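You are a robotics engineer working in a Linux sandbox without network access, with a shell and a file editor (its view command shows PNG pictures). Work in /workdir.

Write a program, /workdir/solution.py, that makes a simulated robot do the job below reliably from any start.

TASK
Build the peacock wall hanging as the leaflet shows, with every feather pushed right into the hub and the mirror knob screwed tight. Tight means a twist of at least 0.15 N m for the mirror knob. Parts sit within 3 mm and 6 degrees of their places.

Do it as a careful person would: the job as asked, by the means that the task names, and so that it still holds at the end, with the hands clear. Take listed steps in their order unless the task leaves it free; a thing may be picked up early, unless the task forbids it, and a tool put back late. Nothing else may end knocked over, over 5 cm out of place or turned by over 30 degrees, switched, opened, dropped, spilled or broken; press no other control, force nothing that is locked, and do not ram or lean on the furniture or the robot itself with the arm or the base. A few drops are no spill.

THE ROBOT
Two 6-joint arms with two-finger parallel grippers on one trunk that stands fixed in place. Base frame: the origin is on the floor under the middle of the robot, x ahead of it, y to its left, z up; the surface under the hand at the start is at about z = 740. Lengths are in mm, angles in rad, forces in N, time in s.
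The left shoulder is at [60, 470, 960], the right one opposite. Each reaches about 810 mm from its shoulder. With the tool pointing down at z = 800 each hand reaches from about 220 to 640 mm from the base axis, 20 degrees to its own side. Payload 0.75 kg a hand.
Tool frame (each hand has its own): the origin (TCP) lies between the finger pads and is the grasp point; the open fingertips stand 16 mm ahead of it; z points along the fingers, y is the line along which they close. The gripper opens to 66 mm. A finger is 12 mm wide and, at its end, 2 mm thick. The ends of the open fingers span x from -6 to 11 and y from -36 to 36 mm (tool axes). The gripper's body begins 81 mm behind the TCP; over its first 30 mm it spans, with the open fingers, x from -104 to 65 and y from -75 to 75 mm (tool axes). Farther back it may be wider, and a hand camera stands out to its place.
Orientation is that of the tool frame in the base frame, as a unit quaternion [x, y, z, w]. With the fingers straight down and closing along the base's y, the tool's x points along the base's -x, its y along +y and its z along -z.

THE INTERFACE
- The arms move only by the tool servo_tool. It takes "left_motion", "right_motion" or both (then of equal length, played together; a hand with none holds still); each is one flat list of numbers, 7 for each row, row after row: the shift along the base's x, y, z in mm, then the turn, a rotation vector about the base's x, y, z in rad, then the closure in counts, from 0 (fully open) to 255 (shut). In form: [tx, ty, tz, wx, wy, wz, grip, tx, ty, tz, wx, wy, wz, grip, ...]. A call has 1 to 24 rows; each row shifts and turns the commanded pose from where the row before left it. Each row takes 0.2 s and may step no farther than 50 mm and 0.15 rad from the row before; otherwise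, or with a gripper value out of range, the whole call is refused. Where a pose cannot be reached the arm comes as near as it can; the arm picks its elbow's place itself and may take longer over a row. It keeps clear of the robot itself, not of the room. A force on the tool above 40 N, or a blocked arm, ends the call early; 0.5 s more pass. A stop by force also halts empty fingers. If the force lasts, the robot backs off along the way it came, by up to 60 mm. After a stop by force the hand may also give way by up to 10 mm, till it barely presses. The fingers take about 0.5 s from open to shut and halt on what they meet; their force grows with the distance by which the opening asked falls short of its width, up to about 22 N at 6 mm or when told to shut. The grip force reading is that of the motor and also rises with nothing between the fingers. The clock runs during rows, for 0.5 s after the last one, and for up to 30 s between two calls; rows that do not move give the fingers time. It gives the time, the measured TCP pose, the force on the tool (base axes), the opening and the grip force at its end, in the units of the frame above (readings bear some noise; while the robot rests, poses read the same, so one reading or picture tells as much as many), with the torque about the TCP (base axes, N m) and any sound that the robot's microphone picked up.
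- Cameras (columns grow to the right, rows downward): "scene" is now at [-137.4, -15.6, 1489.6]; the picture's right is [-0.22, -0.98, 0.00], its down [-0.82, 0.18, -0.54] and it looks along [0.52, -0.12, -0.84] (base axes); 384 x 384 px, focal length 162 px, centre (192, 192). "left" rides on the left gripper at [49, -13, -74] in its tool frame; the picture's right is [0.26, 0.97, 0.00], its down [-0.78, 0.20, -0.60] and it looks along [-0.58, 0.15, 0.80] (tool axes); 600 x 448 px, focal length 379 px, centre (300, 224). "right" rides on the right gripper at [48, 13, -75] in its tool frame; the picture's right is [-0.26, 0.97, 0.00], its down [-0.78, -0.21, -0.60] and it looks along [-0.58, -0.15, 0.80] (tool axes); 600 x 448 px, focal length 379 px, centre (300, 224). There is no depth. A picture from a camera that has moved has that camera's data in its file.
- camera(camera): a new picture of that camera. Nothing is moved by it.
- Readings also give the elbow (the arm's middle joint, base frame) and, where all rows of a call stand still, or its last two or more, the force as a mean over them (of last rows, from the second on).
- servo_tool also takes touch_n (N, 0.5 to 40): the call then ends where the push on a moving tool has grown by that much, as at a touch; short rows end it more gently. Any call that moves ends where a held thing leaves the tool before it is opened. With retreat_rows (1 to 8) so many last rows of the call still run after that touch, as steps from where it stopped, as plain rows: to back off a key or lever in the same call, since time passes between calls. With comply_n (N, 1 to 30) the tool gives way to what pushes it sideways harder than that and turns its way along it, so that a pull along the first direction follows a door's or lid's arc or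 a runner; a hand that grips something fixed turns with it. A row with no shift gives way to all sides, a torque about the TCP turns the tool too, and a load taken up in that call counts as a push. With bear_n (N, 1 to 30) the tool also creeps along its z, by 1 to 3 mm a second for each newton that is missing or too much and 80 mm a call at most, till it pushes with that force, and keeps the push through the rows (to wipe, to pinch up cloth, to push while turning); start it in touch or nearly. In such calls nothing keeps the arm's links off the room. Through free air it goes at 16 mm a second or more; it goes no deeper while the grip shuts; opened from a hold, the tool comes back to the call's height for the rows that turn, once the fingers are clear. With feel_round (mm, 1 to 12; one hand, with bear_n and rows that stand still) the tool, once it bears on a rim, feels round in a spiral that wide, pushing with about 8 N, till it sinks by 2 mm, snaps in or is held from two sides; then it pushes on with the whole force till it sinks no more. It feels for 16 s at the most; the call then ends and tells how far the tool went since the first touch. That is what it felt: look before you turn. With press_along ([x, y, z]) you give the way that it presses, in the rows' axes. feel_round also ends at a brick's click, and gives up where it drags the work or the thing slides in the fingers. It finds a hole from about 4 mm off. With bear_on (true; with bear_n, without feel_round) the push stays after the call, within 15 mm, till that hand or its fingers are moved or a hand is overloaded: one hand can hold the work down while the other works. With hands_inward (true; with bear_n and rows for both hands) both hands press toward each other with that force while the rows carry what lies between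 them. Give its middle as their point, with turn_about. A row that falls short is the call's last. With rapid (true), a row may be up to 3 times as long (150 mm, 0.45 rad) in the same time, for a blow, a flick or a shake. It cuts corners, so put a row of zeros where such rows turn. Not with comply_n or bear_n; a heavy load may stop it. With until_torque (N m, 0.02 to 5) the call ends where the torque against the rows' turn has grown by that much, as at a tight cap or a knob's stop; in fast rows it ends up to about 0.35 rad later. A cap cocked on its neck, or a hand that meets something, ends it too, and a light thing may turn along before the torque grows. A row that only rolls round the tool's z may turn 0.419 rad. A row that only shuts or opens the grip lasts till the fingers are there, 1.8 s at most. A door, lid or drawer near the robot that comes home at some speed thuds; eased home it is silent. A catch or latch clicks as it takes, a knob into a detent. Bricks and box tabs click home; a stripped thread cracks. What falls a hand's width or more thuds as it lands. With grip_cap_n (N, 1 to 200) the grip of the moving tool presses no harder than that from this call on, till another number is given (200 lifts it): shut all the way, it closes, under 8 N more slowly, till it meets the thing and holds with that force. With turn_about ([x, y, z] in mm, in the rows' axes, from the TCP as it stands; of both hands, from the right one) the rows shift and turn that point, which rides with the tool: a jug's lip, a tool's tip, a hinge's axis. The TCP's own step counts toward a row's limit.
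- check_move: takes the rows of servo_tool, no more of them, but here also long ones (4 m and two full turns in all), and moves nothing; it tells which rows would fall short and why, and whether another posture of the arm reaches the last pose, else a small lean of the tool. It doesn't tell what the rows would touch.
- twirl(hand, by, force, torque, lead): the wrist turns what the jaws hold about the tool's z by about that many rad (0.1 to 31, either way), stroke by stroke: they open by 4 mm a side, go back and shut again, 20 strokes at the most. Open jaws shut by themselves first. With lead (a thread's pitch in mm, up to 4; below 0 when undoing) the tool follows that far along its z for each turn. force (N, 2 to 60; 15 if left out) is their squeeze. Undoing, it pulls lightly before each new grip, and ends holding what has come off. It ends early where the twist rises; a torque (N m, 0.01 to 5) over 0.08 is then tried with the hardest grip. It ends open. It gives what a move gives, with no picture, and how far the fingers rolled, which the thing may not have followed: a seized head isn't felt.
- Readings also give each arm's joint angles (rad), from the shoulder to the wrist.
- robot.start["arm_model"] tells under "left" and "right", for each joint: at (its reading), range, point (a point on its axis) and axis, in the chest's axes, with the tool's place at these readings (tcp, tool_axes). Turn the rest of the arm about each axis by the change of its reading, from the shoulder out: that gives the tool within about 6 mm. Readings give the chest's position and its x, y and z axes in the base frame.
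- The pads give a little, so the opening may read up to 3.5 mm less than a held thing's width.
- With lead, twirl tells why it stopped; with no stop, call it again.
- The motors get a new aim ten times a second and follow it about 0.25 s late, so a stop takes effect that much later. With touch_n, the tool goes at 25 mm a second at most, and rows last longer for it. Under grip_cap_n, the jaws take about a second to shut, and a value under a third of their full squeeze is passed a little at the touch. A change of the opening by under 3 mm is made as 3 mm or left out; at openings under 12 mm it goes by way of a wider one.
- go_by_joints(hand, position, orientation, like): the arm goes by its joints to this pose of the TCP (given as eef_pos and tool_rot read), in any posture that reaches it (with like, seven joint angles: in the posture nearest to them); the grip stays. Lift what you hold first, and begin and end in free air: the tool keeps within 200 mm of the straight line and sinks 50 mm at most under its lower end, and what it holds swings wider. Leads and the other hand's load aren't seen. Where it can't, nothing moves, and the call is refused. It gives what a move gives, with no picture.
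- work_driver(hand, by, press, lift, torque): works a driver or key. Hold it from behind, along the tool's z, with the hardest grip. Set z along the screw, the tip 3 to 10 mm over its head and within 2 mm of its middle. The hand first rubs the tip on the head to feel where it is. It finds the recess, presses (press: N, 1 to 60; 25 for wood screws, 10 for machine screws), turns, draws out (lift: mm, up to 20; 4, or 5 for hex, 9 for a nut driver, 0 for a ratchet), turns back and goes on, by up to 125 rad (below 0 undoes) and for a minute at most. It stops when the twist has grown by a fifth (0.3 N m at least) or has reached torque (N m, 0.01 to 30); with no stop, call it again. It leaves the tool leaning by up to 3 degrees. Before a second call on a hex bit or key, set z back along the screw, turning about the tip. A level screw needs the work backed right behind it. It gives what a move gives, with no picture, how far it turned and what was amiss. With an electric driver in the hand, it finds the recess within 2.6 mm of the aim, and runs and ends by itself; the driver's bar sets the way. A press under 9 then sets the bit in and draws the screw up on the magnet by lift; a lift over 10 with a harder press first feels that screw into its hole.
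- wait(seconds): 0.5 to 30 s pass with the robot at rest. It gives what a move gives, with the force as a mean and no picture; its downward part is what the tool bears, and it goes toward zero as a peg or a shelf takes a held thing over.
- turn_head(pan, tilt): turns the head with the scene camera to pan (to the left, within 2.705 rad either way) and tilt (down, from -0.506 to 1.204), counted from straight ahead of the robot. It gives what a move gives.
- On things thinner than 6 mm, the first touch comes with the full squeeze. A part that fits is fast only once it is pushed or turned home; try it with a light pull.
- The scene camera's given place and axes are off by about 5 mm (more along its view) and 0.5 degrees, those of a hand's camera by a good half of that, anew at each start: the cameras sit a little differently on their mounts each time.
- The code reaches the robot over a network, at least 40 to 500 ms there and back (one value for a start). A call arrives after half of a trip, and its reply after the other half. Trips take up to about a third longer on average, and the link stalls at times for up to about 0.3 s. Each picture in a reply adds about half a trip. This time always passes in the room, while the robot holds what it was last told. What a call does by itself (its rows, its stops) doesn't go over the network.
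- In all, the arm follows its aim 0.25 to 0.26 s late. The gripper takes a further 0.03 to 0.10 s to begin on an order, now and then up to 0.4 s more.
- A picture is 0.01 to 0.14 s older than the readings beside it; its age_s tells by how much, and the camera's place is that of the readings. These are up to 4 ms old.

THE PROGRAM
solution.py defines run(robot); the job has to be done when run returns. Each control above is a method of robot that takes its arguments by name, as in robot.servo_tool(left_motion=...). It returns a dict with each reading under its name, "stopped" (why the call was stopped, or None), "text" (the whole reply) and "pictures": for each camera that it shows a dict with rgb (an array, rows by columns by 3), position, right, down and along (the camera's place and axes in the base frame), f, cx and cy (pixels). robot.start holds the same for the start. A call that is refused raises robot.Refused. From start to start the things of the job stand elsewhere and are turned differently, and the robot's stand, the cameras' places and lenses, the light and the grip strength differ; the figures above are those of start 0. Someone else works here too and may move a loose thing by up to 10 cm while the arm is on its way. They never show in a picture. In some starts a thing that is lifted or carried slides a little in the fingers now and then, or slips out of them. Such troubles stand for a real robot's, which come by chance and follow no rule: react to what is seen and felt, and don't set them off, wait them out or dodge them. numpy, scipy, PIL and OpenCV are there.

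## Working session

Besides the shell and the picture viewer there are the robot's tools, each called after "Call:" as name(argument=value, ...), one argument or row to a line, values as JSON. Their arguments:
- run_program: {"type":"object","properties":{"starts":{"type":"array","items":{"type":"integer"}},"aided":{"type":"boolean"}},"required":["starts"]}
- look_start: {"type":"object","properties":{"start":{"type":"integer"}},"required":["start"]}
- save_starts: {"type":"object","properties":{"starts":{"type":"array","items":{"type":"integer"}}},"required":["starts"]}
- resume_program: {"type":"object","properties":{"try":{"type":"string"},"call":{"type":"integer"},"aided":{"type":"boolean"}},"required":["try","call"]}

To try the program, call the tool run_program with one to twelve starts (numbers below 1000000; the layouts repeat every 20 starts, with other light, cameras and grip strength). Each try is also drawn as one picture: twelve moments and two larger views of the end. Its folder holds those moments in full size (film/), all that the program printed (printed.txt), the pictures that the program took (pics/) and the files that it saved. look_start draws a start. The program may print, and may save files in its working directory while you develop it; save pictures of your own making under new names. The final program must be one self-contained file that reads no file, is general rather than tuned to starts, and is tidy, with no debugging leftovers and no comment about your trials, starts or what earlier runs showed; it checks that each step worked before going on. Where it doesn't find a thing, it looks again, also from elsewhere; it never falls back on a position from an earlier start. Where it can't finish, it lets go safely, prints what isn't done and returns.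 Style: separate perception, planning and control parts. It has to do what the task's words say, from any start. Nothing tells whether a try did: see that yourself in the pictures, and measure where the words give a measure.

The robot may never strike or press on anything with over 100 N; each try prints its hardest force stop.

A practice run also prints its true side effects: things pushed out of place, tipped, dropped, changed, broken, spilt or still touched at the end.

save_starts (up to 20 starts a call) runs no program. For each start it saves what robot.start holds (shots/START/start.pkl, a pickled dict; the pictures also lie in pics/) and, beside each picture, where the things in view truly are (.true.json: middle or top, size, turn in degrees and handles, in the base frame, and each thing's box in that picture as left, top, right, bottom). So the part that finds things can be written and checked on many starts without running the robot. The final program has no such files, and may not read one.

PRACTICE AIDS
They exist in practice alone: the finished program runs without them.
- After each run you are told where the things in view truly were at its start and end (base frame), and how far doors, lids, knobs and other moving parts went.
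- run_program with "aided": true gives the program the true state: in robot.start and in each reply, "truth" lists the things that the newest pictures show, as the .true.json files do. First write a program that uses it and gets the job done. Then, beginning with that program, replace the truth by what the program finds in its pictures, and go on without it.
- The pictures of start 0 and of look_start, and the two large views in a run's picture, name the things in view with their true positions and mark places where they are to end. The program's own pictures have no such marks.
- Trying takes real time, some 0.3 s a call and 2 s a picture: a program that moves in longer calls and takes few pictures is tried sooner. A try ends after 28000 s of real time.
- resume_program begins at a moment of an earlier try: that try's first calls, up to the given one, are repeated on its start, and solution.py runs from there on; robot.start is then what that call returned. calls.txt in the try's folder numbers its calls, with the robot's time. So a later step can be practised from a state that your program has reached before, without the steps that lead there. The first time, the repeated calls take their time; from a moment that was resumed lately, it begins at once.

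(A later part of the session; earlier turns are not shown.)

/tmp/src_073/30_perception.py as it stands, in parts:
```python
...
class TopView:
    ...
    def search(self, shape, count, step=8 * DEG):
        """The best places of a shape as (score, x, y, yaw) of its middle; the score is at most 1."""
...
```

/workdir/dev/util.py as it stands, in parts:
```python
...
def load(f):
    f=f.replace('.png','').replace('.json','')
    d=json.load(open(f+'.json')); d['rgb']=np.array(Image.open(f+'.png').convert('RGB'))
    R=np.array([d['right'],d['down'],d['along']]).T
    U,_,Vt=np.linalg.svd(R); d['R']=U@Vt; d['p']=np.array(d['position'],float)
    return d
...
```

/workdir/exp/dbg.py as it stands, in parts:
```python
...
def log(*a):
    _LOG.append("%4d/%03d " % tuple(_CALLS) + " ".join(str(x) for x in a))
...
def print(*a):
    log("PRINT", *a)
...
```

```bash
cd /workdir && cat src/50_control.py
```

```text
# ======================================================================================
# Control
# ======================================================================================

class Setback(Exception):
    """A step has not worked out; the job then looks again and plans anew."""


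class Arm:
    """One arm. Its soft joints sag and stick, so every aim leads the wanted angles by that much."""
    STIFFNESS = np.array([80.0, 100.0, 120.0, 30.0, 30.0, 17.0]) * 1000

    def __init__(self, robot, side):
        self.robot, self.side, self.linkage = robot, side, Linkage(robot.start, side)
        self.offsets, self.asked, self.other = np.zeros(6), 66, None
        self.note(robot.start)
        self.way, self.trim = np.zeros(6), np.zeros(6)
        self.drift()

    def note(self, reply):
        self.reply = reply
        self.opening = reply[self.side + "_gripper_width"]
        read = pose(reply[self.side + "_eef_pos"], Rotation.from_quat(reply[self.side + "_tool_rot"]).as_matrix())
        self.joints, solved = joints_of(reply[self.side + "_joint angles"]), self.linkage.solve(read)
        if solved is not None and np.abs(solved - self.joints).max() < 0.02:
            self.joints = (self.joints + solved) / 2

    def call(self, control, **arguments):
        try:
            self.note(control(**arguments))
        except self.robot.Refused as refusal:
            self.drift()
            raise Setback(f"a move was refused: {refusal}") from refusal

    def drift(self):
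        """After a move of either arm has ended early, the robot aims at about where this one stands."""
        self.aim, self.command, self.adrift = self.joints, self.linkage.forward(self.joints), True

    @property
    def tool(self):
        """Where the tool truly is."""
        return self.linkage.forward(self.joints + self.offsets)

    @property
    def twist(self):
        """The torque in N m with which the tool is turned clockwise, as seen from above."""
        return self.reply[self.side + "_wrist_torque"][2]

    def reaches(self, tool, margin=0.006):
        joints = self.linkage.solve(tool)
        return joints is not None and self.linkage.slack(joints - self.offsets) > margin

    def joints_for(self, tool):
        if not self.reaches(tool, 0.0):
            raise Setback("a pose is out of reach")
        return self.linkage.solve(tool) - self.offsets

    def lead(self, joints, way):
        """How far an aim has to lie beyond the joints for them to go on moving that way."""
        reach = norm((self.linkage.chain(joints)[1][3] - self.linkage.shoulder)[:2]) / 100
        sag = np.array([0, 2.8 - 4.9 * reach, -4.4 - 1.15 * reach, 0, 0, 0])
        play = np.array([4.0, 1.4 + 2.5 * reach, 7.5, 2.7, 2.0, 4.0])
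        return (sag + way * play) / 1000

    def strain(self, joints, force):
        """How far an aim has to lie beyond the joints for the tool to bear with a force."""
        return 0 if force is None else self.linkage.jacobian(joints + self.offsets)[:3].T @ force / self.STIFFNESS

    def anchor(self):
        """Makes sure of where the robot is aiming, after something else than rows has moved it."""
        aim = self.joints + self.lead(self.joints, 0)
        tool = self.linkage.forward(aim)
        self.call(self.robot.go_by_joints, hand=self.side, position=tool[:3, 3].tolist(),
                  orientation=Rotation.from_matrix(tool[:3, :3]).as_quat().tolist(), like=np.insert(aim, 2, 0).tolist())
        self.aim, self.command, self.way, self.adrift = aim, tool, np.zeros(6), False

    def rows_to(self, aim):
        """The rows from the present aim to a new one, in the steps that the robot resolves."""
        for count in range(1, 200):
            tools = [self.linkage.forward(joints) for joints in np.linspace(self.aim, aim, count + 1)]
            steps = [step_between(a, b) for a, b in zip(tools, tools[1:])]
            if all(norm(step[:3]) < 48 and norm(step[3:]) < 0.145 for step in steps) and (
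                    np.abs(aim - self.aim).max() < 0.3 * count):
                break
        self.aim, rows = aim, []
        for tool in tools[1:]:
            step = step_between(self.command, tool)
            step = np.r_[step[:3].round(1), step[3:].round(4)]
            self.command = stepped(self.command, step)
            rows.append([*step, round(255 * (1 - self.asked / 66))])
        return rows

    def send(self, aims):
        rows = [row for aim in aims for row in self.rows_to(aim)]
        for first in range(0, len(rows), 24):
            self.call(self.robot.servo_tool, **{self.side + "_motion": np.ravel(rows[first:first + 24]).tolist()})
            if self.reply["stopped"] or "out of reach" in self.reply["text"]:
                log("STOP", self.reply["text"].split("\n")[-1])  # DBG
                self.other.note(self.reply)
                self.other.drift()
                self.drift()
                raise Setback(self.reply["stopped"] or "the arm fell short")

    def follow(self, path, force=None, learn=False):
        """Runs through joint angles; with a force, the tool bears that way while it does."""
        aims, last = [], self.joints
        for joints in path:
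            self.way = np.where(np.abs(joints - last) > 0.0004, np.sign(joints - last), self.way)
            aims.append(joints + self.lead(joints, self.way) + self.trim + self.strain(joints, force))
            last = joints
        self.send(aims + aims[-1:])
        if learn:
            self.trim += 0.25 * np.clip(path[-1] - self.joints, -0.006, 0.006)

    def glide(self, *tools, speed=10.0, **options):
        """Straight moves of the tool from pose to pose, by speed mm a row."""
        path = []
        for start, end in zip((self.tool, *tools), tools):
            step = step_between(start, end)
            count = int(np.ceil(max(norm(step[:3]), 200 * norm(step[3:]), 0.1) / speed))
            path += [self.joints_for(stepped(start, step * (i + 1) / count)) for i in range(count)]
        if np.abs(np.diff([self.joints, *path], axis=0)).max() > 0.5:
            raise Setback("the wrist would have to swing round")
        self.follow(path, **options)

    def roll(self, by):
        """Turns the tool about its own axis, while all other joints keep still."""
        self.send([self.aim + np.r_[np.zeros(5), self.linkage.sense * by]] * 2)

    def rest(self, force=None):
        """Takes all strain off the joints but that of a force; a stop has done so already."""
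        self.way = np.zeros(6)
        if not self.adrift:
            self.send([self.joints + self.lead(self.joints, 0) + self.trim + self.strain(self.joints, force)])

    def set_opening(self, opening):
        """The fingers go to this opening during the next move."""
        self.asked = np.clip(opening, 0, 66)

    def grip(self, opening):
        self.set_opening(opening)
        self.send([self.aim] * 4)


class Hand:
    """What one arm does with things. load is the part that it holds, at the pose held in the tool frame."""
    TIP_DIP = 0.045
    SQUEEZE = 6.5
    HOLDING_FORCE = 3.5
    THREADING_FORCE = 1.5
    NUDGING_FORCE = 1.5
    DRAG_LAG = 7.0
    LEAST_TWIST = 0.15
    MOST_TWIST = 0.3
    TWIST_MARGIN = 0.12
    KNOB_OPENING = 43

    def __init__(self, arm, bench, planner):
        self.arm, self.bench, self.planner, self.vision = arm, bench, planner, bench.vision
        self.load = self.held = self.grasp = None
        self.engaged = self.parked = self.snug = False
        self.twists, self.peaks = [], []

    def within_reach(self, tool):
        nearer = self.planner.drawn_in(self.arm, tool)
        if nearer is None:
            raise Setback("a pose is out of reach")
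        return nearer

    def rise(self, height=TRAVEL_Z):
        """Straight up, and inward where the arm is too short for that."""
        arm, tool = self.arm, self.arm.tool
        if tool[2, 3] < height - 5:
            stops = [self.planner.drawn_in(arm, raised(tool, by)) for by in np.linspace(0, height - tool[2, 3], 4)[1:]]
            if stops[0] is not None:
                arm.glide(*[stop for stop in stops if stop is not None], speed=12)
        if arm.adrift:
            arm.anchor()

    def run_along(self, path):
        if path is None:
            raise Setback("there is no way to a pose")
        if path:
            before = [self.arm.joints, *path][-2]
            run_in = (path[-1] - before) * min(0.5, 0.06 / np.abs(path[-1] - before).max())
            self.parked = False
            self.arm.follow([*path[:-1], path[-1] - run_in, path[-1]])

    def travel(self, tool):
        self.rise()
        self.run_along(self.planner.route(self.arm, tool, hand_points(66)))

    def lift(self):
        """A feather whose stem is in the hub or under the body is drawn out first."""
        place = self.whereabouts()
        if "feather" in self.load.shape.name and place[2, 3] < 6 and place[:2, 0] @ place[:2, 3] > 0:
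            if by := way_out(self.bench.board.shape, place, 5):
                self.arm.glide(self.tool_for(place @ flat(by, 0)), speed=3)
        self.rise(self.arm.tool[2, 3] + 26)
        if not self.load.tumbled:
            self.sight_load()

    def carry(self, tool):
        """Brings the part in the fingers over a pose of the tool."""
        points = np.r_[hand_points(round(self.grasp.width)), apply(self.held, self.load.shape.corners)]
        goal = self.within_reach(raised(tool, max(20, TRAVEL_Z - tool[2, 3])))
        self.run_along(self.planner.carrying_route(self.arm, goal, points))

    def park(self):
        if not self.parked:
            self.travel(self.planner.parking(self.arm))
            self.parked = True

    def look_from(self, tool):
        self.arm.set_opening(66)
        self.travel(tool)
        return self.vision.shoot(self.arm)

    def hover(self, tool):
        """Goes to where the camera has a good look before the tool comes down to a pose."""
        self.travel(self.within_reach(raised(tool, max(LOOK_HEIGHT, TRAVEL_Z - tool[2, 3]))))

    def take(self, move):
        """Comes down from above a thing and shuts the fingers on it."""
        arm, thing, before = self.arm, move.thing, move.tool
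        arm.glide(self.within_reach(shifted(raised(before, 40), before[:3, 0] * (8, 8, 0))), learn=True)
        if not thing.tumbled:
            thing.stirred(1.5, 0.02)
            if not self.vision.follow(self.vision.shoot(arm), thing) or norm((move.tool - before)[:3, 3]) > 7:
                raise Setback(f"the {thing.shape.name} is not where it was")
        arm.set_opening(move.opening)
        way = thing.place[:3, :3] @ move.grasp.way
        arm.glide(shifted(move.tool, way * (16 + 10 * thing.tumbled)), speed=6, learn=True)
        arm.glide(move.tool, speed=3)
        log("  down", st(step_between(move.tool, arm.tool)), move.opening)  # DBG
        if arm.tool[2, 3] > move.tool[2, 3] + 3:
            thing.stirred()
            raise Setback(f"the fingers did not get round the {thing.shape.name}")
        self.grasp = move.grasp
        self.held = inverse(move.grasp.squared) if move.grasp.aligns else inverse(arm.tool) @ thing.place
        arm.grip(move.grasp.width - self.SQUEEZE)
        thing.stirred()
        log("  grip", arm.opening, move.grasp.width, st(step_between(move.tool, arm.tool)))  # DBG
        if not self.pinches() or arm.opening > move.grasp.width + 1.2 + 4 * thing.tumbled:
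            raise Setback(f"the fingers missed the {thing.shape.name}")
        if thing is not self.bench.board:
            self.load = thing
            self.bench.forget(thing)

    def let_go(self, by=10):
        arm = self.arm
        arm.rest()
        arm.grip(arm.opening + by)
        part = self.unload()
        if part and part.tumbled:
            arm.glide(self.within_reach(arm.tool @ pose(-25 * UP)), speed=4)
        self.rise(max(TRAVEL_Z, arm.tool[2, 3] + 40))

    def unload(self):
        """Notes where the part has left the fingers, and returns it."""
        part, self.load, self.engaged = self.load, None, False
        if part:
            self.bench.last_seen[part.shape] = apply(self.arm.tool @ self.held, part.shape.centre)
        return part

    def pinches(self):
        return self.arm.opening > self.arm.asked + 1.5

    def holds(self):
        return self.load is not None and self.pinches()

    def sight_load(self):
        """Takes a picture and measures how the part sits in the fingers."""
        if not self.holds():
            raise Setback(f"the {self.load.shape.name} has slipped out")
        picture, shape = self.vision.shoot(self.arm), self.load.shape
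        self.bench.hide_behind_board(picture)
        fit = self.vision.in_hand(picture, shape, self.held)
        log("    in hand", fit.matched, fit.expected, st(step_between(self.held, self.vision.mounts[self.arm] @ fit.frame)), self.arm.opening)  # DBG
        if fit.convinces(0.35):
            self.held = self.vision.mounts[self.arm] @ fit.frame
        elif self.grasp.final:
            raise Setback(f"the {shape.name} does not show in the fingers")
        picture.solids = self.load.solids(inverse(self.vision.mounts[self.arm]) @ self.held)
        return picture

    def sight(self, touched=False):
        """Measures the part and the board, and returns the part's pose in the board's frame."""
        board = self.bench.board
        board.stirred(*((3.0, 0.04) if touched else (0.7, 0.006)))
        before = board.place  # DBG
        picture = self.sight_load()
        seen = self.vision.follow(picture, board, roam=0 if self.engaged else 120)
        if not (seen or self.engaged) and self.bench.in_view(picture, board) > 60:
            self.rise(TRAVEL_Z + 60)
            if not self.vision.follow(self.sight_load(), board, roam=140):
                raise Setback("the board does not show")
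        place = self.whereabouts()
        log("  sight", desc(inverse(self.aimed.place) @ place), "board moved", st(step_between(before, board.place)), *sounds(self.arm))  # DBG
        return place

    def whereabouts(self):
        """The pose of the part in the fingers, in the board's frame."""
        return inverse(self.bench.board.place) @ self.arm.tool @ self.held

    def tool_for(self, place):
        """The tool's pose that puts the part at a place in the board's frame; it leans if the wrist needs that."""
        tool = self.bench.board.place @ place @ inverse(self.held)
        axis = np.cross(UP, heading(self.arm.linkage.polar(tool[:3, 3])[0]))
        leaning = (turning_about(apply(tool, FINGERTIP), rot(axis * lean * side)) @ tool
                   for lean, side in product((0, 0.02, 0.04, 0.07, 0.11, 0.16), (-1, 1)))
        return next(filter(self.arm.reaches, leaning), tool)

    def enter(self, seat, gate):
        """Brings the part past the slot's mouth or a pin's top."""
        arm, distance = self.arm, seat.gates[gate]
        if seat.slides:
            ready = seat.before(stand_off(self.bench.board.shape, seat), 8, self.TIP_DIP)
            way = [seat.before(distance + 5, -1, self.TIP_DIP), seat.before(distance - 9, -1, self.TIP_DIP)]
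        else:
            ready, way = seat.before(distance + 5.5), [seat.before(distance - 5)]
        bias = np.zeros(3)
        for attempt in range(8 if seat.slides else 5):
            if attempt and seat.slides:
                arm.glide(self.tool_for(way[0]), speed=4)
            arm.glide(self.tool_for(ready), speed=5, learn=not attempt and not gate)
            self.engaged = gate > 0
            self.sight(touched=attempt > 0)
            self.engaged = True
            arm.glide(*(self.tool_for(shifted(place, -bias)) for place in way), speed=2)
            place = self.sight(touched=True)
            aside = seat.aside(place, gate) * (gate == 0)
            if not seat.has_taken(place, gate) and (not seat.slides or seat.miss(place)[0] < distance - 0.7):
                self.feel_way_in(seat, gate, way[-1], aside)
                place = self.sight(touched=True)
            if seat.has_taken(place, gate):
                return
            bias = np.clip(bias + 0.6 * aside, -4, 4)
            log("RETRY enter", seat.shape.name)  # DBG
        self.engaged = gate > 0
        raise Setback(f"the {seat.shape.name} does not go in")

    def feel_way_in(self, seat, gate, place, aside):
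        """Aims at a place past the gate in ever wider circles until the part is in; on one pin already, it swings."""
        for angles in np.arange(16 if seat.slides else 44).reshape(-1, 4) * np.pi / 4:
            places = []
            for angle, radius in zip(angles, (1 + angles / 9) / (1 + gate)):
                turn = turning_about(np.r_[STUD, 0], rot_z(gate * radius * np.sin(angle / 2) / 40))
                places.append(shifted(place @ turn, (heading(angle) - 0.6 * aside / max(norm(aside), 1)) * radius))
            self.arm.glide(*map(self.tool_for, places), speed=6)
            log("    feel %.1f" % radius, desc(inverse(seat.place) @ self.whereabouts()))  # DBG
            if seat.has_taken(self.whereabouts(), gate):
                return

    def press_home(self, seat):
        arm = self.arm
        inward = -(self.bench.board.place @ seat.place)[:3, :3] @ seat.entry
        if seat.slides:
            arm.glide(self.tool_for(seat.before(4, 0, 0.01)), speed=2)
        for force in (2, 3, 4.5, 6) if seat.slides else (2, 5):
            arm.glide(self.tool_for(seat.before(-1)), speed=1.5, force=inward * force)
            if seat.miss(self.sight(touched=True))[0] < (0.7 if seat.slides else 2.5):
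                return
            log("RETRY press", seat.shape.name)  # DBG

    def mount(self, seat):
        """Sets the part in the fingers into its seat and lets go of it."""
        self.aimed = seat  # DBG
        place = self.whereabouts()
        self.engaged = seat.has_taken(place)
        if self.engaged:
            place = self.sight(touched=True)
        else:
            self.lift()
            ready = seat.before(stand_off(self.bench.board.shape, seat))
            for _ in range(3):
                self.carry(self.tool_for(ready))
                place = self.sight()
                if norm((place - ready)[:2, 3]) < 15:
                    break
            if self.planner.seat_effort(self.arm, inverse(self.held), seat, self.bench.board.place, 0.01) == np.inf:
                raise Setback("the seat is out of reach with this grasp")
        for gate in range(len(seat.gates)):
            if not seat.has_taken(place, gate):
                self.enter(seat, gate)
        if seat is not KNOB_SEAT:
            self.press_home(seat)
        self.let_go()

    def bear_on(self, tool, force):
        """Comes down on something with shut fingers."""
        arm = self.arm
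        arm.set_opening(0)
        self.travel(self.within_reach(raised(tool, 70)))
        arm.glide(raised(tool, 10), learn=True)
        arm.glide(raised(tool, -2), speed=2, force=-UP * force)
        log("  holding", desc(tool), st(step_between(tool, arm.tool)), arm.reply[arm.side + "_ft_force"])  # DBG

    def nudge(self, move):
        """Pushes a part along its ground."""
        self.planner.misses.append(apply(move.tool, FINGERTIP))
        self.bear_on(move.tool, self.NUDGING_FORCE)
        move.thing.put(move.place, (10, 10, 1.5, 0.3))
        self.arm.glide(raised(move.tool, -2), speed=3, force=-UP * self.NUDGING_FORCE)
        self.rise()

    def screw(self):
        """Turns the knob down, stroke by stroke, until its twist has clearly passed the least; tells whether it has.

        A free knob is gripped on the wrist's axis so as not to shake the board, a snug one in the pads' middle.
        """
        self.arm.set_opening(self.KNOB_OPENING)
        self.travel(self.planner.over_knob(self.arm, self.bench.board.place, 20))
        for _ in range(16):
            self.stroke(down=self.grip_knob(FINGERTIP[0] * self.snug) < 2.8)
            self.arm.rest()
            self.arm.grip(self.KNOB_OPENING)
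            if sum(max(peak - self.LEAST_TWIST, 0) for peak in self.peaks) > self.TWIST_MARGIN:
                return True
            back = self.planner.over_knob(self.arm, self.bench.board.place, 20)
            self.arm.follow([self.arm.joints_for(tool) for tool in (raised(self.arm.tool, 6), back)])
        return False

    def grip_knob(self, off_axis):
        """Comes down on the knob on the stud and grips it hard; returns its height over home."""
        arm, board = self.arm, self.bench.board
        picture = self.vision.shoot(arm)
        board.stirred()
        before = board.place  # DBG
        if not self.vision.follow(picture, board, roam=100):
            raise Setback("the board does not show")
        place = self.bench.check(picture, KNOB_SEAT)
        log("  knob", place is not None and desc(inverse(KNOB_SEAT.place) @ place), "board moved", st(step_between(before, board.place)))  # DBG
        if place is None:
            raise Setback("the knob does not show on the stud")
        height, tool = KNOB_SEAT.miss(place)[0], self.planner.over_knob(arm, board.place, 20)
        if norm((tool - arm.tool)[:2, 3]) > 10:
            raise Setback("the board has moved")
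        arm.glide(raised(tool, max(height, 2.5) - 20) @ flat(-off_axis, 0), speed=2)
        log("  knob at", apply(inverse(arm.tool) @ board.place, np.r_[STUD, 40]).round(1))  # DBG
        arm.grip(2 * (KNOB_RADIUS - self.SQUEEZE))
        log("  knob at", apply(inverse(arm.tool) @ board.place, np.r_[STUD, 40]).round(1))  # DBG
        if not self.pinches():
            raise Setback("the knob is not on the stud")
        return height

    def stroke(self, down):
        """Turns the knob until it resists; once it is down, notes how far the twist rises over a free knob's."""
        arm, peak, start, opening = self.arm, 0.0, self.arm.tool, self.arm.opening
        step, self.snug = 0.15 if down else 0.6, down
        self.peaks.append(0.0)
        arm.rest(-UP * self.THREADING_FORCE)
        for _ in range(round(2 * STROKE / step)):
            arm.roll(step)
            self.twists.append(arm.twist)
            rise = arm.twist - np.median(self.twists)
            peak = max(peak, rise)
            self.peaks[-1] = peak * down
            log("    roll %.2f twist %.2f" % ((_ + 1) * step, arm.twist), arm.reply[arm.side + "_ft_force"], arm.opening, st(step_between(start, arm.tool)), arm.reply[arm.other.side + "_ft_force"], *sounds(arm))  # DBG
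            slipping = peak > 0.14 and rise < peak - 0.1 or arm.opening < opening - 2
            if peak > self.MOST_TWIST or slipping or norm((arm.tool - start)[:2, 3]) > 10:
                return
        self.snug = down and peak > 0.12

    def put_down(self, place):
        arm, part = self.arm, self.load
        self.lift()
        tool = place @ self.grasp.release
        self.carry(tool)
        if not part.tumbled:
            if self.bench.follow_board(self.sight_load()):
                raise Setback("the board has moved")
            levelled = place @ inverse(self.held)
            if not part.shape.round and self.planner.effort(arm, levelled, 0.02) < np.inf:
                tool = levelled
            tool = raised(tool, place[2, 3] + 0.5 - apply(tool @ self.held, part.shape.rim)[:, 2].min())
        arm.glide(raised(tool, 14), learn=True)
        arm.glide(tool, speed=3)
        lying = arm.tool @ self.held
        log("  release", desc(lying), st(step_between(tool, arm.tool)))  # DBG
        self.let_go(66 if part.tumbled and abs(self.held[1, 2]) < 0.5 else 10)
        if not part.tumbled:
            self.bench.loose.append(part.put(flat(*lying[:2, 3], place[2, 3], yaw_of(lying)), (4, 4, 1.5, 0.1)))

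    def drag(self, place):
        """Draws the board along the table; the arm gives under the pull, so it aims a little farther."""
        shift, start = (place - self.bench.board.place)[:3, 3] * (1, 1, 0), self.arm.tool
        try:
            self.arm.glide(self.within_reach(shifted(start, shift + unit(shift) * self.DRAG_LAG)), speed=4)
        finally:
            for thing in self.bench.board_and_riders():
                thing.put(shifted(thing.place, (self.arm.tool - start)[:3, 3] * (1, 1, 0)), (10, 10, 0.5, 0.2))
        self.let_go(14)

    def set_aside(self):
        """Puts the part in the fingers down on the nearest free place."""
        self.grasp = copy(self.grasp)
        self.grasp.final = False
        for place in self.planner.free_places(self.load, self.arm.tool[:3, 3]):
            if self.planner.room_to_let_go(self.arm, self.load, self.grasp, place):
                return self.put_down(place)

    def recover(self):
        """After a setback, leaves the hand empty and clear of everything."""
        for attempt in range(4):
            try:
                if self.holds() and not self.engaged and attempt < 2:
                    self.set_aside()
                if self.pinches():
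                    self.let_go()
                self.unload()
                return self.rise()
            except Exception as setback:
                if not isinstance(setback, Setback): log("PRINT CRASH", _trace())  # DBG
                print("Setback:", setback)
```

```bash
cd /workdir && grep -a "291/094" runs/073_start9906/log.txt | cut -c1-1200; python3 - <<'E'
import pickle
T,S=pickle.load(open('/workdir/runs/073_start9906/truth.pkl','rb'))
for n in (91,93,94,95,96):
    print(n)
    for x in T.get(n,[]):
        if 'tray' in x['name'] or 'board' in x['name'] or 'long' in x['name']: print('   ',x['name'],x['centre'],x['yaw'],x['tilt'],x['foot_top_z'])
E
ls runs/073_start9906/film; ls runs/073_start9906/pics | sed -n 180,200p
```

```text
 291/094     in hand 135 138 [-0.1 0.2 -0.1 | 0.3 0.2 -0.2] 28.3
 291/094     route 828.0 500 24
 291/094     carry [778, 778, 778, 778, 778, 778, 778, 785, 785, 786, 786, 786, 786, 785, 785, 785, 785, 785, 785, 785, 785, 788, 799, 799, 808, 808, 808, 808, 808, 808, 808, 808, 808, 808, 808, 808, 808, 808, 808, 807, 805, 803, 802, 800, 799, 799]
91
    peacock board [422.0, 122.0, 766.0] -164.0 0 [740.0, 793.0]
    long feather [375.0, 87.0, 755.0] -114.0 0 [750.0, 760.0]
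    long feather [422.0, 483.0, 750.0] -98.0 0 [745.0, 755.0]
    long feather [333.0, 128.0, 755.0] -154.0 0 [750.0, 760.0]
    long feather [537.0, 467.0, 750.0] -98.0 0 [745.0, 755.0]
    peacock piece tray [499.0, -222.0, 746.0] -92.0 0 [740.0, 752.0]
    long feather tray [479.0, 475.0, 746.0] -98.0 0 [740.0, 752.0]
93
    peacock board [422.0, 122.0, 766.0] -164.0 0 [740.0, 793.0]
    long feather [375.0, 87.0, 755.0] -114.0 0 [750.0, 760.0]
    long feather [422.0, 483.0, 750.0] -98.0 0 [745.0, 755.0]
    long feather [333.0, 128.0, 755.0] -154.0 0 [750.0, 760.0]
    long feather [537.0, 467.0, 750.0] -98.0 0 [745.0, 755.0]
    long feather tray [479.0, 475.0, 746.0] -98.0 0 [740.0, 752.0]
    peacock piece tray [499.0, -222.0, 746.0] -92.0 0 [740.0, 752.0]
94
    peacock board [422.0, 122.0, 766.0] -164.0 0 [740.0, 793.0]
    long feather [375.0, 87.0, 755.0] -114.0 0 [750.0, 760.0]
    long feather [422.0, 483.0, 750.0] -98.0 0 [745.0, 755.0]
    long feather [333.0, 128.0, 755.0] -154.0 0 [750.0, 760.0]
    long feather [538.0, 467.0, 777.0] -98.0 0 [772.0, 782.0]
    long feather tray [479.0, 475.0, 746.0] -98.0 0 [740.0, 752.0]
    peacock piece tray [499.0, -222.0, 746.0] -92.0 0 [740.0, 752.0]
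95
    peacock board [380.0, 82.0, 766.0] -166.0 0 [740.0, 793.0]
    long feather [333.0, 49.0, 755.0] -115.0 0 [750.0, 760.0]
    long feather [445.0, 416.0, 750.0] -129.0 0 [745.0, 755.0]
    long feather [292.0, 91.0, 755.0] -156.0 0 [750.0, 760.0]
    long feather [532.0, 167.0, 775.0] 21.0 12 [759.0, 791.0]
    long feather tray [490.0, 380.0, 746.0] -129.0 0 [740.0, 752.0]
    peacock piece tray [499.0, -222.0, 746.0] -92.0 0 [740.0, 752.0]
96
    peacock board [380.0, 82.0, 766.0] -166.0 0 [740.0, 793.0]
    long feather [333.0, 49.0, 755.0] -115.0 0 [750.0, 760.0]
    long feather [445.0, 416.0, 750.0] -129.0 0 [745.0, 755.0]
    long feather [292.0, 91.0, 755.0] -156.0 0 [750.0, 760.0]
    long feather [486.0, 133.0, 786.0] 4.0 3 [779.0, 794.0]
    long feather tray [490.0, 380.0, 746.0] -129.0 0 [740.0, 752.0]
    peacock piece tray [499.0, -222.0, 746.0] -92.0 0 [740.0, 752.0]
00_0s.png
01_48s.png
02_103s.png
03_173s.png
04_274s.png
05_438s.png
06_679s.png
07_871s.png
08_1077s.png
09_1333s.png
10_1648s.png
11_1977s.png
294_left.png
299_left.json
299_left.png
301_left.json
301_left.png
303_left.json
303_left.png
308_left.json
308_left.png
312_left.json
312_left.png
314_left.json
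314_left.png
316_left.json
316_left.png
319_left.json
319_left.png
324_left.json
324_left.png
326_left.json
326_left.png
```

```bash
cd /workdir && python3 - <<'E'
import re,glob
rows=[]
for f in sorted(glob.glob('runs/0[5-7]*/log.txt')):
    last=None
    for l in open(f,errors='ignore'):
        if 'MOVE' in l: last=' '.join(l.split()[2:4])
        m=re.search(r'in hand (\d+) (\d+) \[(\S+) (\S+) (\S+) \| (\S+) (\S+) (\S+)\] (\S+)',l)
        if m:
            v=[float(x) for x in m.groups()]
            if v[0]>0.5*v[1] and (abs(v[5])>5 or abs(v[6])>5):
                rows.append((f.split('/')[1],l.split()[0],last,v))
for r in rows: print(r[0],r[1],r[2],r[3][:2],r[3][2:5],r[3][5:8])
E
```

```text
055_start4406 325/103 left long [39.0, 40.0] [0.2, 1.1, 2.5] [-9.1, 0.7, 0.7]
055_start4410 534/169 right body [136.0, 171.0] [-0.3, -0.1, -1.8] [-0.1, -5.5, 0.3]
062_start4413 1527/413 left right [64.0, 101.0] [2.2, -1.5, -6.8] [0.6, 10.0, -1.5]
062_start4413 1529/414 left right [63.0, 102.0] [-1.9, -1.6, -7.8] [-1.4, 14.9, -3.4]
062_start5506 348/112 left long [37.0, 39.0] [-0.3, 0.1, 2.8] [-8.9, 0.6, 0.9]
066_start8818 258/080 left long [128.0, 144.0] [-1.3, -8.7, 18.0] [-0.8, 9.3, 5.5]
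066_start8818 356/106 right long [108.0, 140.0] [2.0, 0.9, 10.7] [-0.6, 7.0, -0.4]
066_start8818 358/107 right long [106.0, 143.0] [2.3, 1.3, 11.5] [0.3, 7.3, -0.9]
066_start8818 362/109 right long [80.0, 150.0] [6.2, -0.5, 6.2] [0.3, 5.7, 0.2]
066_start8818 364/110 right long [103.0, 144.0] [-10.4, -30.4, -16.1] [11.6, -12.6, 15.6]
066_start8818 378/113 right long [107.0, 143.0] [7.0, -3.3, 15.9] [-1.3, 12.7, 2.8]
073_start9906 295/095 left long [126.0, 143.0] [8.8, 24.0, 18.5] [-1.7, 11.0, -15.3]
073_start9907 533/167 right body [70.0, 94.0] [2.3, 0.3, -6.3] [-0.3, 13.7, 0.5]
073_start9916 621/179 right body [77.0, 149.0] [3.7, -0.7, -6.9] [6.5, 7.9, 3.4]
```

```bash
cd /workdir && cat src/60_job.py
```

```text
# ======================================================================================
# The job
# ======================================================================================

class Job:
    ATTEMPTS = 6
    MOST_MOVES = 40
    TOLERANCE = 2.0
    SIDES = (0.0, 1.3, -1.3)

    def __init__(self, robot):
        self.robot = robot
        arms = [Arm(robot, side) for side in ("left", "right")]
        arms[0].other, arms[1].other = arms[::-1]
        self.vision = Vision(robot, arms)
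        self.bench = Bench(self.vision)
        self.planner = Planner(self.bench, arms)
        self.hands = {arm: Hand(arm, self.bench, self.planner) for arm in arms}
        self.active, self.tight = None, False
        self.drags, self.searches = 8, 0
        self.moves, self.refits, self.overlooked, self.fumbles, self.unfound = (Counter() for _ in range(5))

    def use(self, arm):
        """The hand of an arm, with the other one out of its way."""
        self.hands[arm.other].park()
        self.active = self.hands[arm]
        return self.active

    def look_at(self, point, height, turn=0.0, arms=None, slantwise=False):
        """A picture of a point on the table, or None if no hand can get one."""
        for arm in arms or self.planner.nearest_arms(point):
            tool = self.planner.viewpoint(arm, point, height, turn, slantwise)
            if tool is not None:
                return self.use(arm).look_from(tool)
        return None

    def overview(self):
        """A picture of the whole table, with the hands out of the way."""
        for hand in self.hands.values():
            hand.park()
        return Picture(self.robot.camera(camera="scene")["pictures"]["scene"])

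    def survey(self):
        for arm, hand in self.hands.items():
            hand.rise()
            self.vision.shoot(arm)
            hand.park()
        for pan, tilt in ((0, 0.91), (0, 0.75), (0.25, 1.0), (-0.25, 1.0)):
            self.robot.turn_head(pan=pan, tilt=tilt)
            if self.bench.survey(self.overview()):
                return
        raise Setback("the board, the trays and the leaflet do not all show")

    def find_board(self, arm=None, turn=0.0):
        """A picture of the board, whose place is then known."""
        board = self.bench.board
        for height, more in ((150, 0), (230, 0), (230, 1), (300, -1)):
            picture = self.look_at(board.place[:3, 3], height, turn + more, arm and [arm])
            if picture and self.vision.follow(picture, board, roam=140):
                return picture
        raise Setback("the board does not show")

    def calibrate(self, arm):
        """Views of the board from three sides tell how far the joints' readings are off."""
        for turn in self.SIDES:
            self.find_board(arm, turn)
            log("cal", arm.side, arm.offsets * 1e3, desc(self.bench.board.place))  # DBG

    def open_seats(self, seats=SEATS):
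        return [seat for seat in seats if seat not in self.bench.filled]

    def missing(self):
        """How many parts of each shape the open seats need beyond those that are known."""
        return Counter(seat.shape for seat in self.open_seats()) - Counter(part.shape for part in self.bench.loose)

    def scan(self, point, height=210, turn=0.0):
        picture = self.look_at(point, height, turn)
        if picture:
            self.bench.follow_board(picture)
            self.bench.observe(picture, point, 190)
        return picture

    def examine(self, shape, point):
        """Looks at a point slantwise from three sides, for a part that may lie any way up."""
        bench, part = self.bench, None
        for _ in range(3):
            pictures = (self.look_at(point, 95, turn + 0.3 * np.sin(self.searches), slantwise=True)
                        for turn in (0.0, 2.0, -2.0))
            views = [bench.clues(picture, shape) for picture in pictures if picture]
            part = bench.make_out(views, shape, point) if views else None
            if part is None or norm((part.middle - point)[:2]) < 30:
                break
            point = part.middle
        if part:
            bench.loose.append(part if self.fumbles[shape] > 1 else bench.settled(part))

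    def search(self):
        """Looks for the missing parts where they were last and from there outward, each time from other sides."""
        bench, aside = self.bench, 0.4 * np.sin(self.searches)
        self.searches += 1
        if bench.filled:
            self.find_board()
        if any(self.fumbles[shape] > 1 for shape in self.missing()):
            bench.resurvey(self.overview())
        tracked = [shape for shape in self.missing() if shape in bench.last_seen and self.fumbles[shape] % 4 < 3]
        for shape in tracked:
            self.examine(shape, bench.last_seen[shape])
        for height, turn in ((210, 0.0), (170, 1.2 * (-1) ** self.searches)):
            points = [np.array(point) for point in product((300, 490, 680), range(-600, 601, 200), [TABLE_Z])]
            while points and self.missing():
                shape = next(iter(self.missing()))
                hint = np.mean([part.middle for part in bench.parts(shape)] or [bench.board.middle], 0)
                points.sort(key=lambda point: norm((point - bench.last_seen.get(shape, hint))[:2]))
                point = points.pop(0)
                picture = self.scan(point, height, turn + aside)
                if picture and shape in self.missing() and (turn or shape in tracked):
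                    spots, area = bench.traces([bench.clues(picture, shape)], point, 130, (10,))
                    log("    traces", shape.name, round(area), spots[:1].round())  # DBG
                    if area > 90:
                        self.examine(shape, np.median(spots, 0))
        self.unfound = self.missing()

    def review(self, seat, picture):
        """Tells whether a picture shows a seat's part; if that is not home, it counts as loose again."""
        bench = self.bench
        place = bench.check(picture, seat, np.clip(0.57 - 0.07 * self.overlooked[seat], 0.36, 0.5))
        if place is None:
            return False
        log("  review", SEATS.index(seat), seat.shape.name, desc(inverse(seat.place) @ place), "error %.1f" % seat.error(place))  # DBG
        allowed = min(self.TOLERANCE + 0.4 * self.refits[seat], 3.0)
        cocked = place[2, 2] < np.cos(9 * DEG)
        bench.mark(seat, seat.has_taken(place) and not cocked if seat is KNOB_SEAT else seat.error(place) < allowed)
        if seat not in bench.filled:
            log("RETRY refit", seat.shape.name)  # DBG
            self.refits[seat] += 1
            place = bench.board.place @ place
            part = Tumbled(seat.shape, place) if cocked else bench.thing(seat.shape.name, place, (2, 2, 1, 0.05))
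            bench.loose.append(part)
        return True

    def inspect(self, seats, picture=None):
        """Looks at seats, from other sides if need be; one whose part does not show counts as open."""
        board, unseen, views = self.bench.board, list(seats), Counter()
        while unseen:
            board.stirred()
            if picture and self.vision.follow(picture, board, roam=100):
                unseen = [seat for seat in unseen if not self.review(seat, picture)]
            if unseen and views[unseen[0]] == len(self.SIDES):
                self.overlooked[unseen[0]] += 1
                self.bench.mark(unseen.pop(0), False)
            if unseen:
                spot = apply(board.place @ unseen[0].place, unseen[0].shape.middle)
                picture = self.look_at((spot + board.place[:3, 3]) / 2, 140, self.SIDES[views[unseen[0]]])
                views[unseen[0]] += 1

    def confirm(self, seat):
        self.active.arm.grip(66)
        self.inspect([seat], self.vision.shoot(self.active.arm))

    def plan(self, seats):
        """The board is drawn into reach while it is bare, for feathers shake loose on the way."""
        bench, planner = self.bench, self.planner
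        for part in bench.loose:
            if part.tumbled and (move := planner.righting_move(part)):
                return move
        bench.loose = [bench.settled(part) if part.tumbled else part for part in bench.loose]
        parts = [part for part in bench.loose if not part.tumbled and any(part.shape is seat.shape for seat in seats)]
        if not parts:
            return None
        move = planner.board_move(SEATS) if self.drags and not bench.filled else None
        self.drags = self.drags - 1 if move else 0
        if move is None and planner.overhang() > 22:
            move = planner.board_move(seats)
        return move or planner.next_move(parts, seats) or planner.board_move(seats, parts)

    def approach(self, move):
        """Looks at a thing from above; returns the move as it is best in the light of that, or None."""
        hand = self.use(move.arm)
        hand.arm.set_opening(66)
        hand.hover(move.tool)
        if move.thing.tumbled:
            return move
        picture, before = self.vision.shoot(hand.arm), move.tool
        if move.thing is self.bench.board:
            move.thing.stirred()
            seen = self.vision.follow(picture, move.thing, roam=140)
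            return move if seen and norm((move.tool - before)[:3, 3]) < 10 else None
        board_moved = self.bench.follow_board(picture)
        self.bench.observe(picture, move.thing.middle, 130)
        thing_moved = norm(step_between(before, move.tool) * (1, 1, 1, 99, 99, 99)) > 15
        if board_moved or thing_moved or move.thing not in self.bench.loose:
            return None
        if move.nudges:
            return move
        picks = [pick for pick in self.planner.picks(move.thing, [move.grasp], margin=0.0) if pick.arm is move.arm]
        if not picks or picks[0].cost > move.cost + 1:
            return None
        move.opening = picks[0].opening
        return move

    def carry_out(self, move):
        hand = self.active
        if move.nudges:
            return hand.nudge(move)
        hand.take(move)
        if move.thing is self.bench.board:
            hand.drag(move.place)
            hand.arm.grip(66)
            if not self.vision.follow(self.vision.shoot(hand.arm), move.thing, roam=60):
                self.find_board()
            log("  dragged", desc(move.thing.place))  # DBG
        elif move.seat is None:
            hand.put_down(move.place)
        else:
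            hand.mount(move.seat)
            self.confirm(move.seat)

    def advance(self, seats):
        """Makes one move toward filling the seats, once every part is accounted for."""
        self.moves[len(self.bench.filled)] += 1
        if self.moves[len(self.bench.filled)] > self.MOST_MOVES:
            raise Setback("too many moves have come to nothing")
        if self.missing() - self.unfound:
            self.search()
        self.unfound &= self.missing()
        move = self.plan(seats)
        if move is None:
            self.look_again(seats)
            seats = self.open_seats(seats)
            move = self.plan(seats)
        if seats:
            self.attempt(move)

    def look_again(self, seats):
        """With no move in sight, doubts where the board and the parts for the seats are."""
        self.planner.misses.clear()
        self.find_board()
        for part in self.bench.loose:
            if part.tumbled or self.bench.seat_of(part) or any(part.shape is seat.shape for seat in seats):
                self.distrust(part)
        self.search()

    def distrust(self, part):
        """The part will be looked for anew, first at a seat that it is close to."""
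        self.fumbles[part.shape] += 1
        self.bench.forget(part)
        self.inspect(self.bench.seats_near(part))

    def attempt(self, move):
        if move is None:
            raise Setback("nothing in reach would help")
        log("MOVE", move.arm.side, move.thing.shape.name, desc(move.thing.place), gd(move.grasp), "cost %.1f" % move.cost, "seat %d" % SEATS.index(move.seat) if move.seat else desc(move.place), "TUMBLED" * move.thing.tumbled)  # DBG
        try:
            if self.approach(move):
                self.carry_out(move)
                self.fumbles[move.thing.shape] = 0
            else:
                self.planner.failures[move.thing, move.arm, move.grasp] += 0.3
                self.fumbles[move.thing.shape] += move.thing not in self.bench.loose
                log("RETRY approach")  # DBG
        except Setback as setback:
            print("Setback:", setback)
            self.planner.failures[move.thing, move.arm, move.grasp] += 1.5
            self.take_stock(move)

    def take_stock(self, move):
        """After a move has failed, empties the hand and finds out what has become of the thing."""
        at_seat, left_lying = self.active.engaged, move.thing in self.bench.loose
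        self.active.recover()
        if at_seat:
            self.confirm(move.seat)
        elif left_lying:
            self.planner.misses.append(apply(move.tool, FINGERTIP))
            self.distrust(move.thing)

    def fill(self, step):
        """Carries out one step of the leaflet, and puts right what shifts meanwhile."""
        seats = [seat for seat in SEATS if seat in step or seat.slides and SEATS.index(seat) < SEATS.index(step[0])]
        while True:
            if not self.open_seats(seats):
                self.inspect(seats)
            if not self.open_seats(seats):
                return
            self.advance(next(filter(None, map(self.open_seats, LEAFLET_STEPS.values()))))

    def tighten(self):
        """One hand holds the board down while the other one screws the knob tight."""
        self.fill([KNOB_SEAT])
        while (plan := self.planner.knob_plan(self.bench.board.place)) is None:
            self.attempt(self.planner.board_move([KNOB_SEAT]))
        turner, holder = self.hands[plan[0]], self.use(plan[0].other)
        holder.bear_on(plan[1], Hand.HOLDING_FORCE)
        self.active = turner
        self.tight = turner.screw()
        turner.rise(turner.arm.tool[2, 3] + 50)
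        holder.park()
        if not self.tight:
            raise Setback("the knob does not get tight")

    def persist(self, action, *arguments):
        """Carries out an action, and begins it again after a setback."""
        for _ in range(self.ATTEMPTS):
            try:
                return action(*arguments)
            except Exception as setback:
                if not isinstance(setback, Setback): log("PRINT CRASH", _trace())  # DBG
                print("Setback:", setback)
                self.empty_hands()
        raise Setback("the same step has failed again and again")

    def empty_hands(self):
        for hand in sorted(self.hands.values(), key=lambda hand: hand is not self.active):
            hand.recover()

    def prepare(self):
        self.persist(self.survey)
        surveyed = self.bench.board.middle
        for arm in self.hands:
            self.persist(self.calibrate, arm)
        self.bench.realign((surveyed - self.bench.board.middle) * (1, 1, 0))
        for tray, x in product(self.bench.trays[::-1], (-75, 75)):
            self.persist(self.scan, apply(tray.place, (x, 0, 0)))
        self.persist(self.search)

    def build(self):
        for step in LEAFLET_STEPS.values():
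            self.persist(self.fill, step)
        self.persist(self.tighten)
        self.persist(self.fill, [KNOB_SEAT])

    def withdraw(self):
        self.empty_hands()
        for hand in self.hands.values():
            try:
                hand.park()
            except Exception as setback:
                print("Setback:", setback)

    def report(self):
        undone = [title for title, seats in LEAFLET_STEPS.items() if self.open_seats(seats)]
        undone += ["tightening the knob"] * (not self.tight)
        print(f"Not done: {', '.join(undone)}." if undone else "The peacock is built, and its knob is tight.")


def run(robot):
    job = Job(robot)
    try:
        job.prepare()
        job.build()
    except Setback as setback:
        print("Giving up:", setback)
    job.withdraw()
    job.report()
```

```bash
cd /workdir && python3 - <<'E'
import re,glob
rows=[];n=0
for f in sorted(glob.glob('runs/0[5-7]*/log.txt')):
    last=None;prev=''
    for l in open(f,errors='ignore'):
        if 'MOVE' in l: last=' '.join(l.split()[2:4])
        m=re.search(r'in hand (\d+) (\d+) \[(\S+) (\S+) (\S+) \| (\S+) (\S+) (\S+)\] (\S+)',l)
        if m and (' carry ' in prev):
            v=[float(x) for x in m.groups()]; n+=1
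            if v[0]>0.5*v[1] and (max(map(abs,v[5:8]))>2 or max(map(abs,v[2:5]))>2.0):
                rows.append((f.split('/')[1],l.split()[0],last,v))
        if ' carry ' in prev and 'slipped out' in l: rows.append((f.split('/')[1],l.split()[0],last,[0]*8))
        prev=l
print(n)
for r in rows: print(r[0],r[1],r[2],r[3][:2],r[3][2:5],r[3][5:8])
E
```

```text
846
053_start3332 402/124 left long [138.0, 140.0] [1.5, 5.6, 4.0] [-1.1, 2.7, -3.3]
053_start3332 439/133 right long [122.0, 137.0] [0.2, -4.6, 3.6] [0.4, 2.2, 2.9]
053_start3332 464/141 left long [110.0, 114.0] [0.2, -5.0, 1.6] [0.6, 1.1, 3.0]
055_start4400 78/027 right short [95.0, 108.0] [2.6, 5.7, 2.0] [-0.4, 2.0, -6.1]
055_start4400 105/035 right short [100.0, 110.0] [0.3, 3.5, 0.2] [-0.4, -0.0, -3.8]
055_start4400 388/119 left long [118.0, 141.0] [0.7, -3.5, 5.5] [0.3, 3.6, 2.2]
055_start4400 512/157 right body [144.0, 170.0] [0.8, 0.1, 0.5] [0.0, 2.2, -0.1]
055_start4402 178/053 right short [99.0, 104.0] [-0.1, -0.4, 0.2] [2.3, -0.0, 0.8]
055_start4406 129/042 right short [97.0, 109.0] [0.1, 5.2, 0.5] [-0.3, 0.5, -5.8]
055_start4406 303/096 left long [127.0, 157.0] [-1.2, -5.1, 3.2] [-0.9, 2.2, 3.1]
055_start4407 249/080 left long [23.0, 42.0] [6.0, 5.6, -0.1] [-3.2, -0.4, 6.0]
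055_start4408 141/047 right short [100.0, 107.0] [0.2, 3.0, 0.2] [-0.3, 0.3, -3.4]
055_start4408 160/051 left short [93.0, 102.0] [0.3, 6.3, 0.2] [0.1, 0.3, -7.0]
055_start4410 87/031 right short [81.0, 83.0] [-0.7, 4.1, 0.3] [-0.0, 0.2, -4.5]
055_start4410 256/086 left long [118.0, 143.0] [-0.1, -2.9, 1.7] [-0.2, 1.0, 1.8]
055_start4410 291/098 left long [118.0, 142.0] [-0.0, -6.7, 2.9] [-0.8, 1.7, 4.2]
055_start4410 360/118 right long [113.0, 138.0] [-0.4, -3.2, 0.1] [0.1, 0.1, 2.0]
055_start4410 526/165 right body [124.0, 168.0] [1.1, -0.7, 0.7] [-0.2, 2.0, 3.1]
062_start4412 302/096 left long [124.0, 141.0] [0.2, 2.4, 2.5] [0.1, 1.5, -1.5]
062_start4413 1281/342 left right [65.0, 106.0] [-2.2, 0.8, 1.2] [1.4, 0.7, 0.3]
062_start4413 1523/411 left right [63.0, 105.0] [-2.4, 0.9, 1.8] [1.0, 0.1, 0.4]
062_start4414 247/075 left long [132.0, 159.0] [0.3, -1.0, 3.2] [0.3, 2.0, 0.6]
062_start4417 190/061 left long [114.0, 158.0] [0.7, -4.4, -0.1] [0.4, 0.0, 2.7]
062_start4417 294/094 left long [24.0, 36.0] [0.1, -0.8, 2.2] [0.7, 0.3, 0.2]
062_start4417 312/098 right long [121.0, 139.0] [0.2, -3.8, 1.1] [-0.1, 0.7, 2.5]
062_start5503 148/048 right short [81.0, 83.0] [0.4, 5.1, 0.4] [0.8, 0.4, -5.6]
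062_start5503 222/074 left long [136.0, 152.0] [-0.0, -10.5, 3.2] [0.3, 1.9, 6.7]
062_start5503 356/114 right left [61.0, 92.0] [1.9, 0.7, 1.2] [-2.5, -0.7, -0.7]
062_start5506 92/031 right short [97.0, 107.0] [-0.1, 2.1, 0.3] [-0.2, 0.1, -2.4]
062_start5506 351/113 left long [38.0, 39.0] [5.0, 0.1, 0.2] [-0.9, 0.2, -0.3]
062_start5506 385/122 left long [136.0, 160.0] [0.5, -4.8, 4.6] [-0.2, 2.8, 3.1]
062_start5510 107/038 right short [89.0, 103.0] [-0.1, 3.8, 0.1] [-0.3, 0.1, -4.2]
062_start5510 131/046 right short [87.0, 105.0] [0.1, 4.6, 0.4] [-0.2, 0.3, -5.0]
062_start5510 249/084 left long [123.0, 143.0] [-0.1, -5.1, 2.2] [-0.2, 1.4, 3.2]
062_start5510 298/100 left long [121.0, 132.0] [-0.7, 5.1, 3.4] [1.5, 2.2, -3.0]
062_start5510 322/108 left long [92.0, 95.0] [0.5, 0.2, -1.4] [-2.4, 1.0, -0.6]
062_start5510 375/123 right left [61.0, 102.0] [2.2, 0.7, 1.5] [-2.4, -1.7, -1.4]
066_start7719 119/039 right short [100.0, 111.0] [3.0, -4.3, 1.3] [0.1, 1.4, 4.9]
066_start7719 353/112 left long [111.0, 119.0] [-3.5, 2.9, -0.1] [-0.8, -0.8, 1.6]
066_start8807 142/055 right short [100.0, 107.0] [0.0, 2.6, 0.1] [-0.2, -0.1, -2.9]
066_start8807 198/075 right short [101.0, 108.0] [-0.5, 2.2, 0.1] [-0.8, -0.2, -2.1]
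066_start8807 294/106 right long [114.0, 145.0] [0.7, 3.2, 2.4] [-0.3, 1.5, -2.0]
066_start8807 435/146 left long [134.0, 152.0] [-0.5, -5.2, 2.2] [-0.7, 1.4, 3.2]
066_start8807 468/157 right left [72.0, 104.0] [-4.9, -2.8, -0.9] [-1.9, -0.5, 5.5]
066_start8807 494/163 right left [69.0, 101.0] [1.1, -1.3, 0.4] [-2.1, 0.1, 2.4]
066_start8807 537/176 right right [96.0, 99.0] [-4.3, 6.2, 2.0] [-4.2, 0.9, -12.1]
066_start8809 412/134 right body [101.0, 106.0] [-1.7, 0.1, 1.0] [0.2, -3.0, 0.3]
066_start8812 301/096 left long [134.0, 142.0] [-0.7, -5.4, 0.3] [-0.5, 0.2, 3.5]
066_start8812 390/120 left long [125.0, 142.0] [-0.3, -5.1, 3.1] [-0.6, 2.3, 3.2]
066_start8813 183/062 left long [135.0, 159.0] [0.6, -6.7, 0.0] [0.2, 0.1, 4.2]
066_start8813 227/074 left long [137.0, 159.0] [0.1, -0.4, 0.8] [-2.1, 0.1, 0.4]
066_start8813 364/112 right right [75.0, 104.0] [-1.9, 0.9, -0.7] [0.0, 3.1, 1.8]
066_start8815 350/112 left long [13.0, 24.0] [-4.9, 3.5, -0.6] [0.4, -0.3, -1.9]
066_start8818 95/031 right short [90.0, 104.0] [0.4, 4.1, 0.6] [1.6, 0.5, -4.2]
066_start8818 258/080 left long [128.0, 144.0] [-1.3, -8.7, 18.0] [-0.8, 9.3, 5.5]
066_start8818 358/107 right long [106.0, 143.0] [2.3, 1.3, 11.5] [0.3, 7.3, -0.9]
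066_start8818 364/110 right long [103.0, 144.0] [-10.4, -30.4, -16.1] [11.6, -12.6, 15.6]
071_start8818 335/004 left long [20.0, 26.0] [-4.6, -1.3, 0.9] [-0.1, 0.2, 0.3]
073_start9902 174/052 right short [99.0, 111.0] [0.2, 5.5, 0.3] [-0.1, 0.4, -6.0]
073_start9902 468/144 right body [134.0, 168.0] [0.8, 0.0, 1.2] [0.0, 3.9, -0.3]
073_start9906 173/058 left short [97.0, 101.0] [0.3, 4.1, 0.1] [0.2, -0.0, -4.5]
073_start9906 220/070 left short [88.0, 97.0] [-0.1, 3.1, -0.1] [1.2, -0.2, -3.4]
073_start9906 295/095 left long [126.0, 143.0] [8.8, 24.0, 18.5] [-1.7, 11.0, -15.3]
073_start9909 56/020 right short [88.0, 89.0] [0.7, 2.4, -0.1] [-0.4, 0.1, -2.5]
073_start9909 184/064 left long [117.0, 141.0] [0.7, 3.7, 0.1] [0.6, 0.1, -2.2]
073_start9909 286/091 right long [120.0, 151.0] [-0.3, 7.0, 1.2] [1.1, 0.7, -4.3]
073_start9909 519/166 right body [147.0, 170.0] [0.8, -0.0, 1.0] [-0.5, 3.8, 0.3]
073_start9913 101/037 right short [99.0, 110.0] [0.9, -2.1, 0.2] [-0.1, 0.0, 2.4]
073_start9913 126/045 right short [82.0, 90.0] [2.1, 7.1, 2.0] [2.8, 1.1, -7.4]
073_start9913 520/170 right body [129.0, 170.0] [0.8, -0.0, 0.6] [0.1, 2.4, -0.0]
073_start9915 86/031 right short [95.0, 106.0] [0.2, 0.1, 2.0] [0.2, 2.2, -0.2]
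073_start9915 137/048 right short [82.0, 100.0] [-1.2, -4.5, 0.6] [1.1, -0.7, -4.7]
073_start9915 331/105 left long [34.0, 37.0] [4.9, 0.1, 0.9] [-0.4, 0.3, -0.1]
073_start9916 249/084 left long [114.0, 143.0] [-0.4, -6.6, 1.9] [-0.4, 1.2, 4.1]
073_start9916 323/106 right long [130.0, 166.0] [3.7, -2.2, 0.1] [0.1, 0.7, 1.5]
073_start9916 553/165 right body [138.0, 170.0] [4.9, -0.0, 1.6] [0.4, 2.9, 0.2]
073_start9916 699/204 left body [103.0, 108.0] [-0.9, 0.7, 0.3] [-1.1, -2.8, 2.6]
073_start9918 267/084 left long [121.0, 143.0] [-0.1, -4.0, 2.1] [-0.1, 1.3, 2.5]
073_start9918 294/092 left long [119.0, 147.0] [-0.7, -6.7, 2.0] [-1.1, 1.4, 4.1]
```

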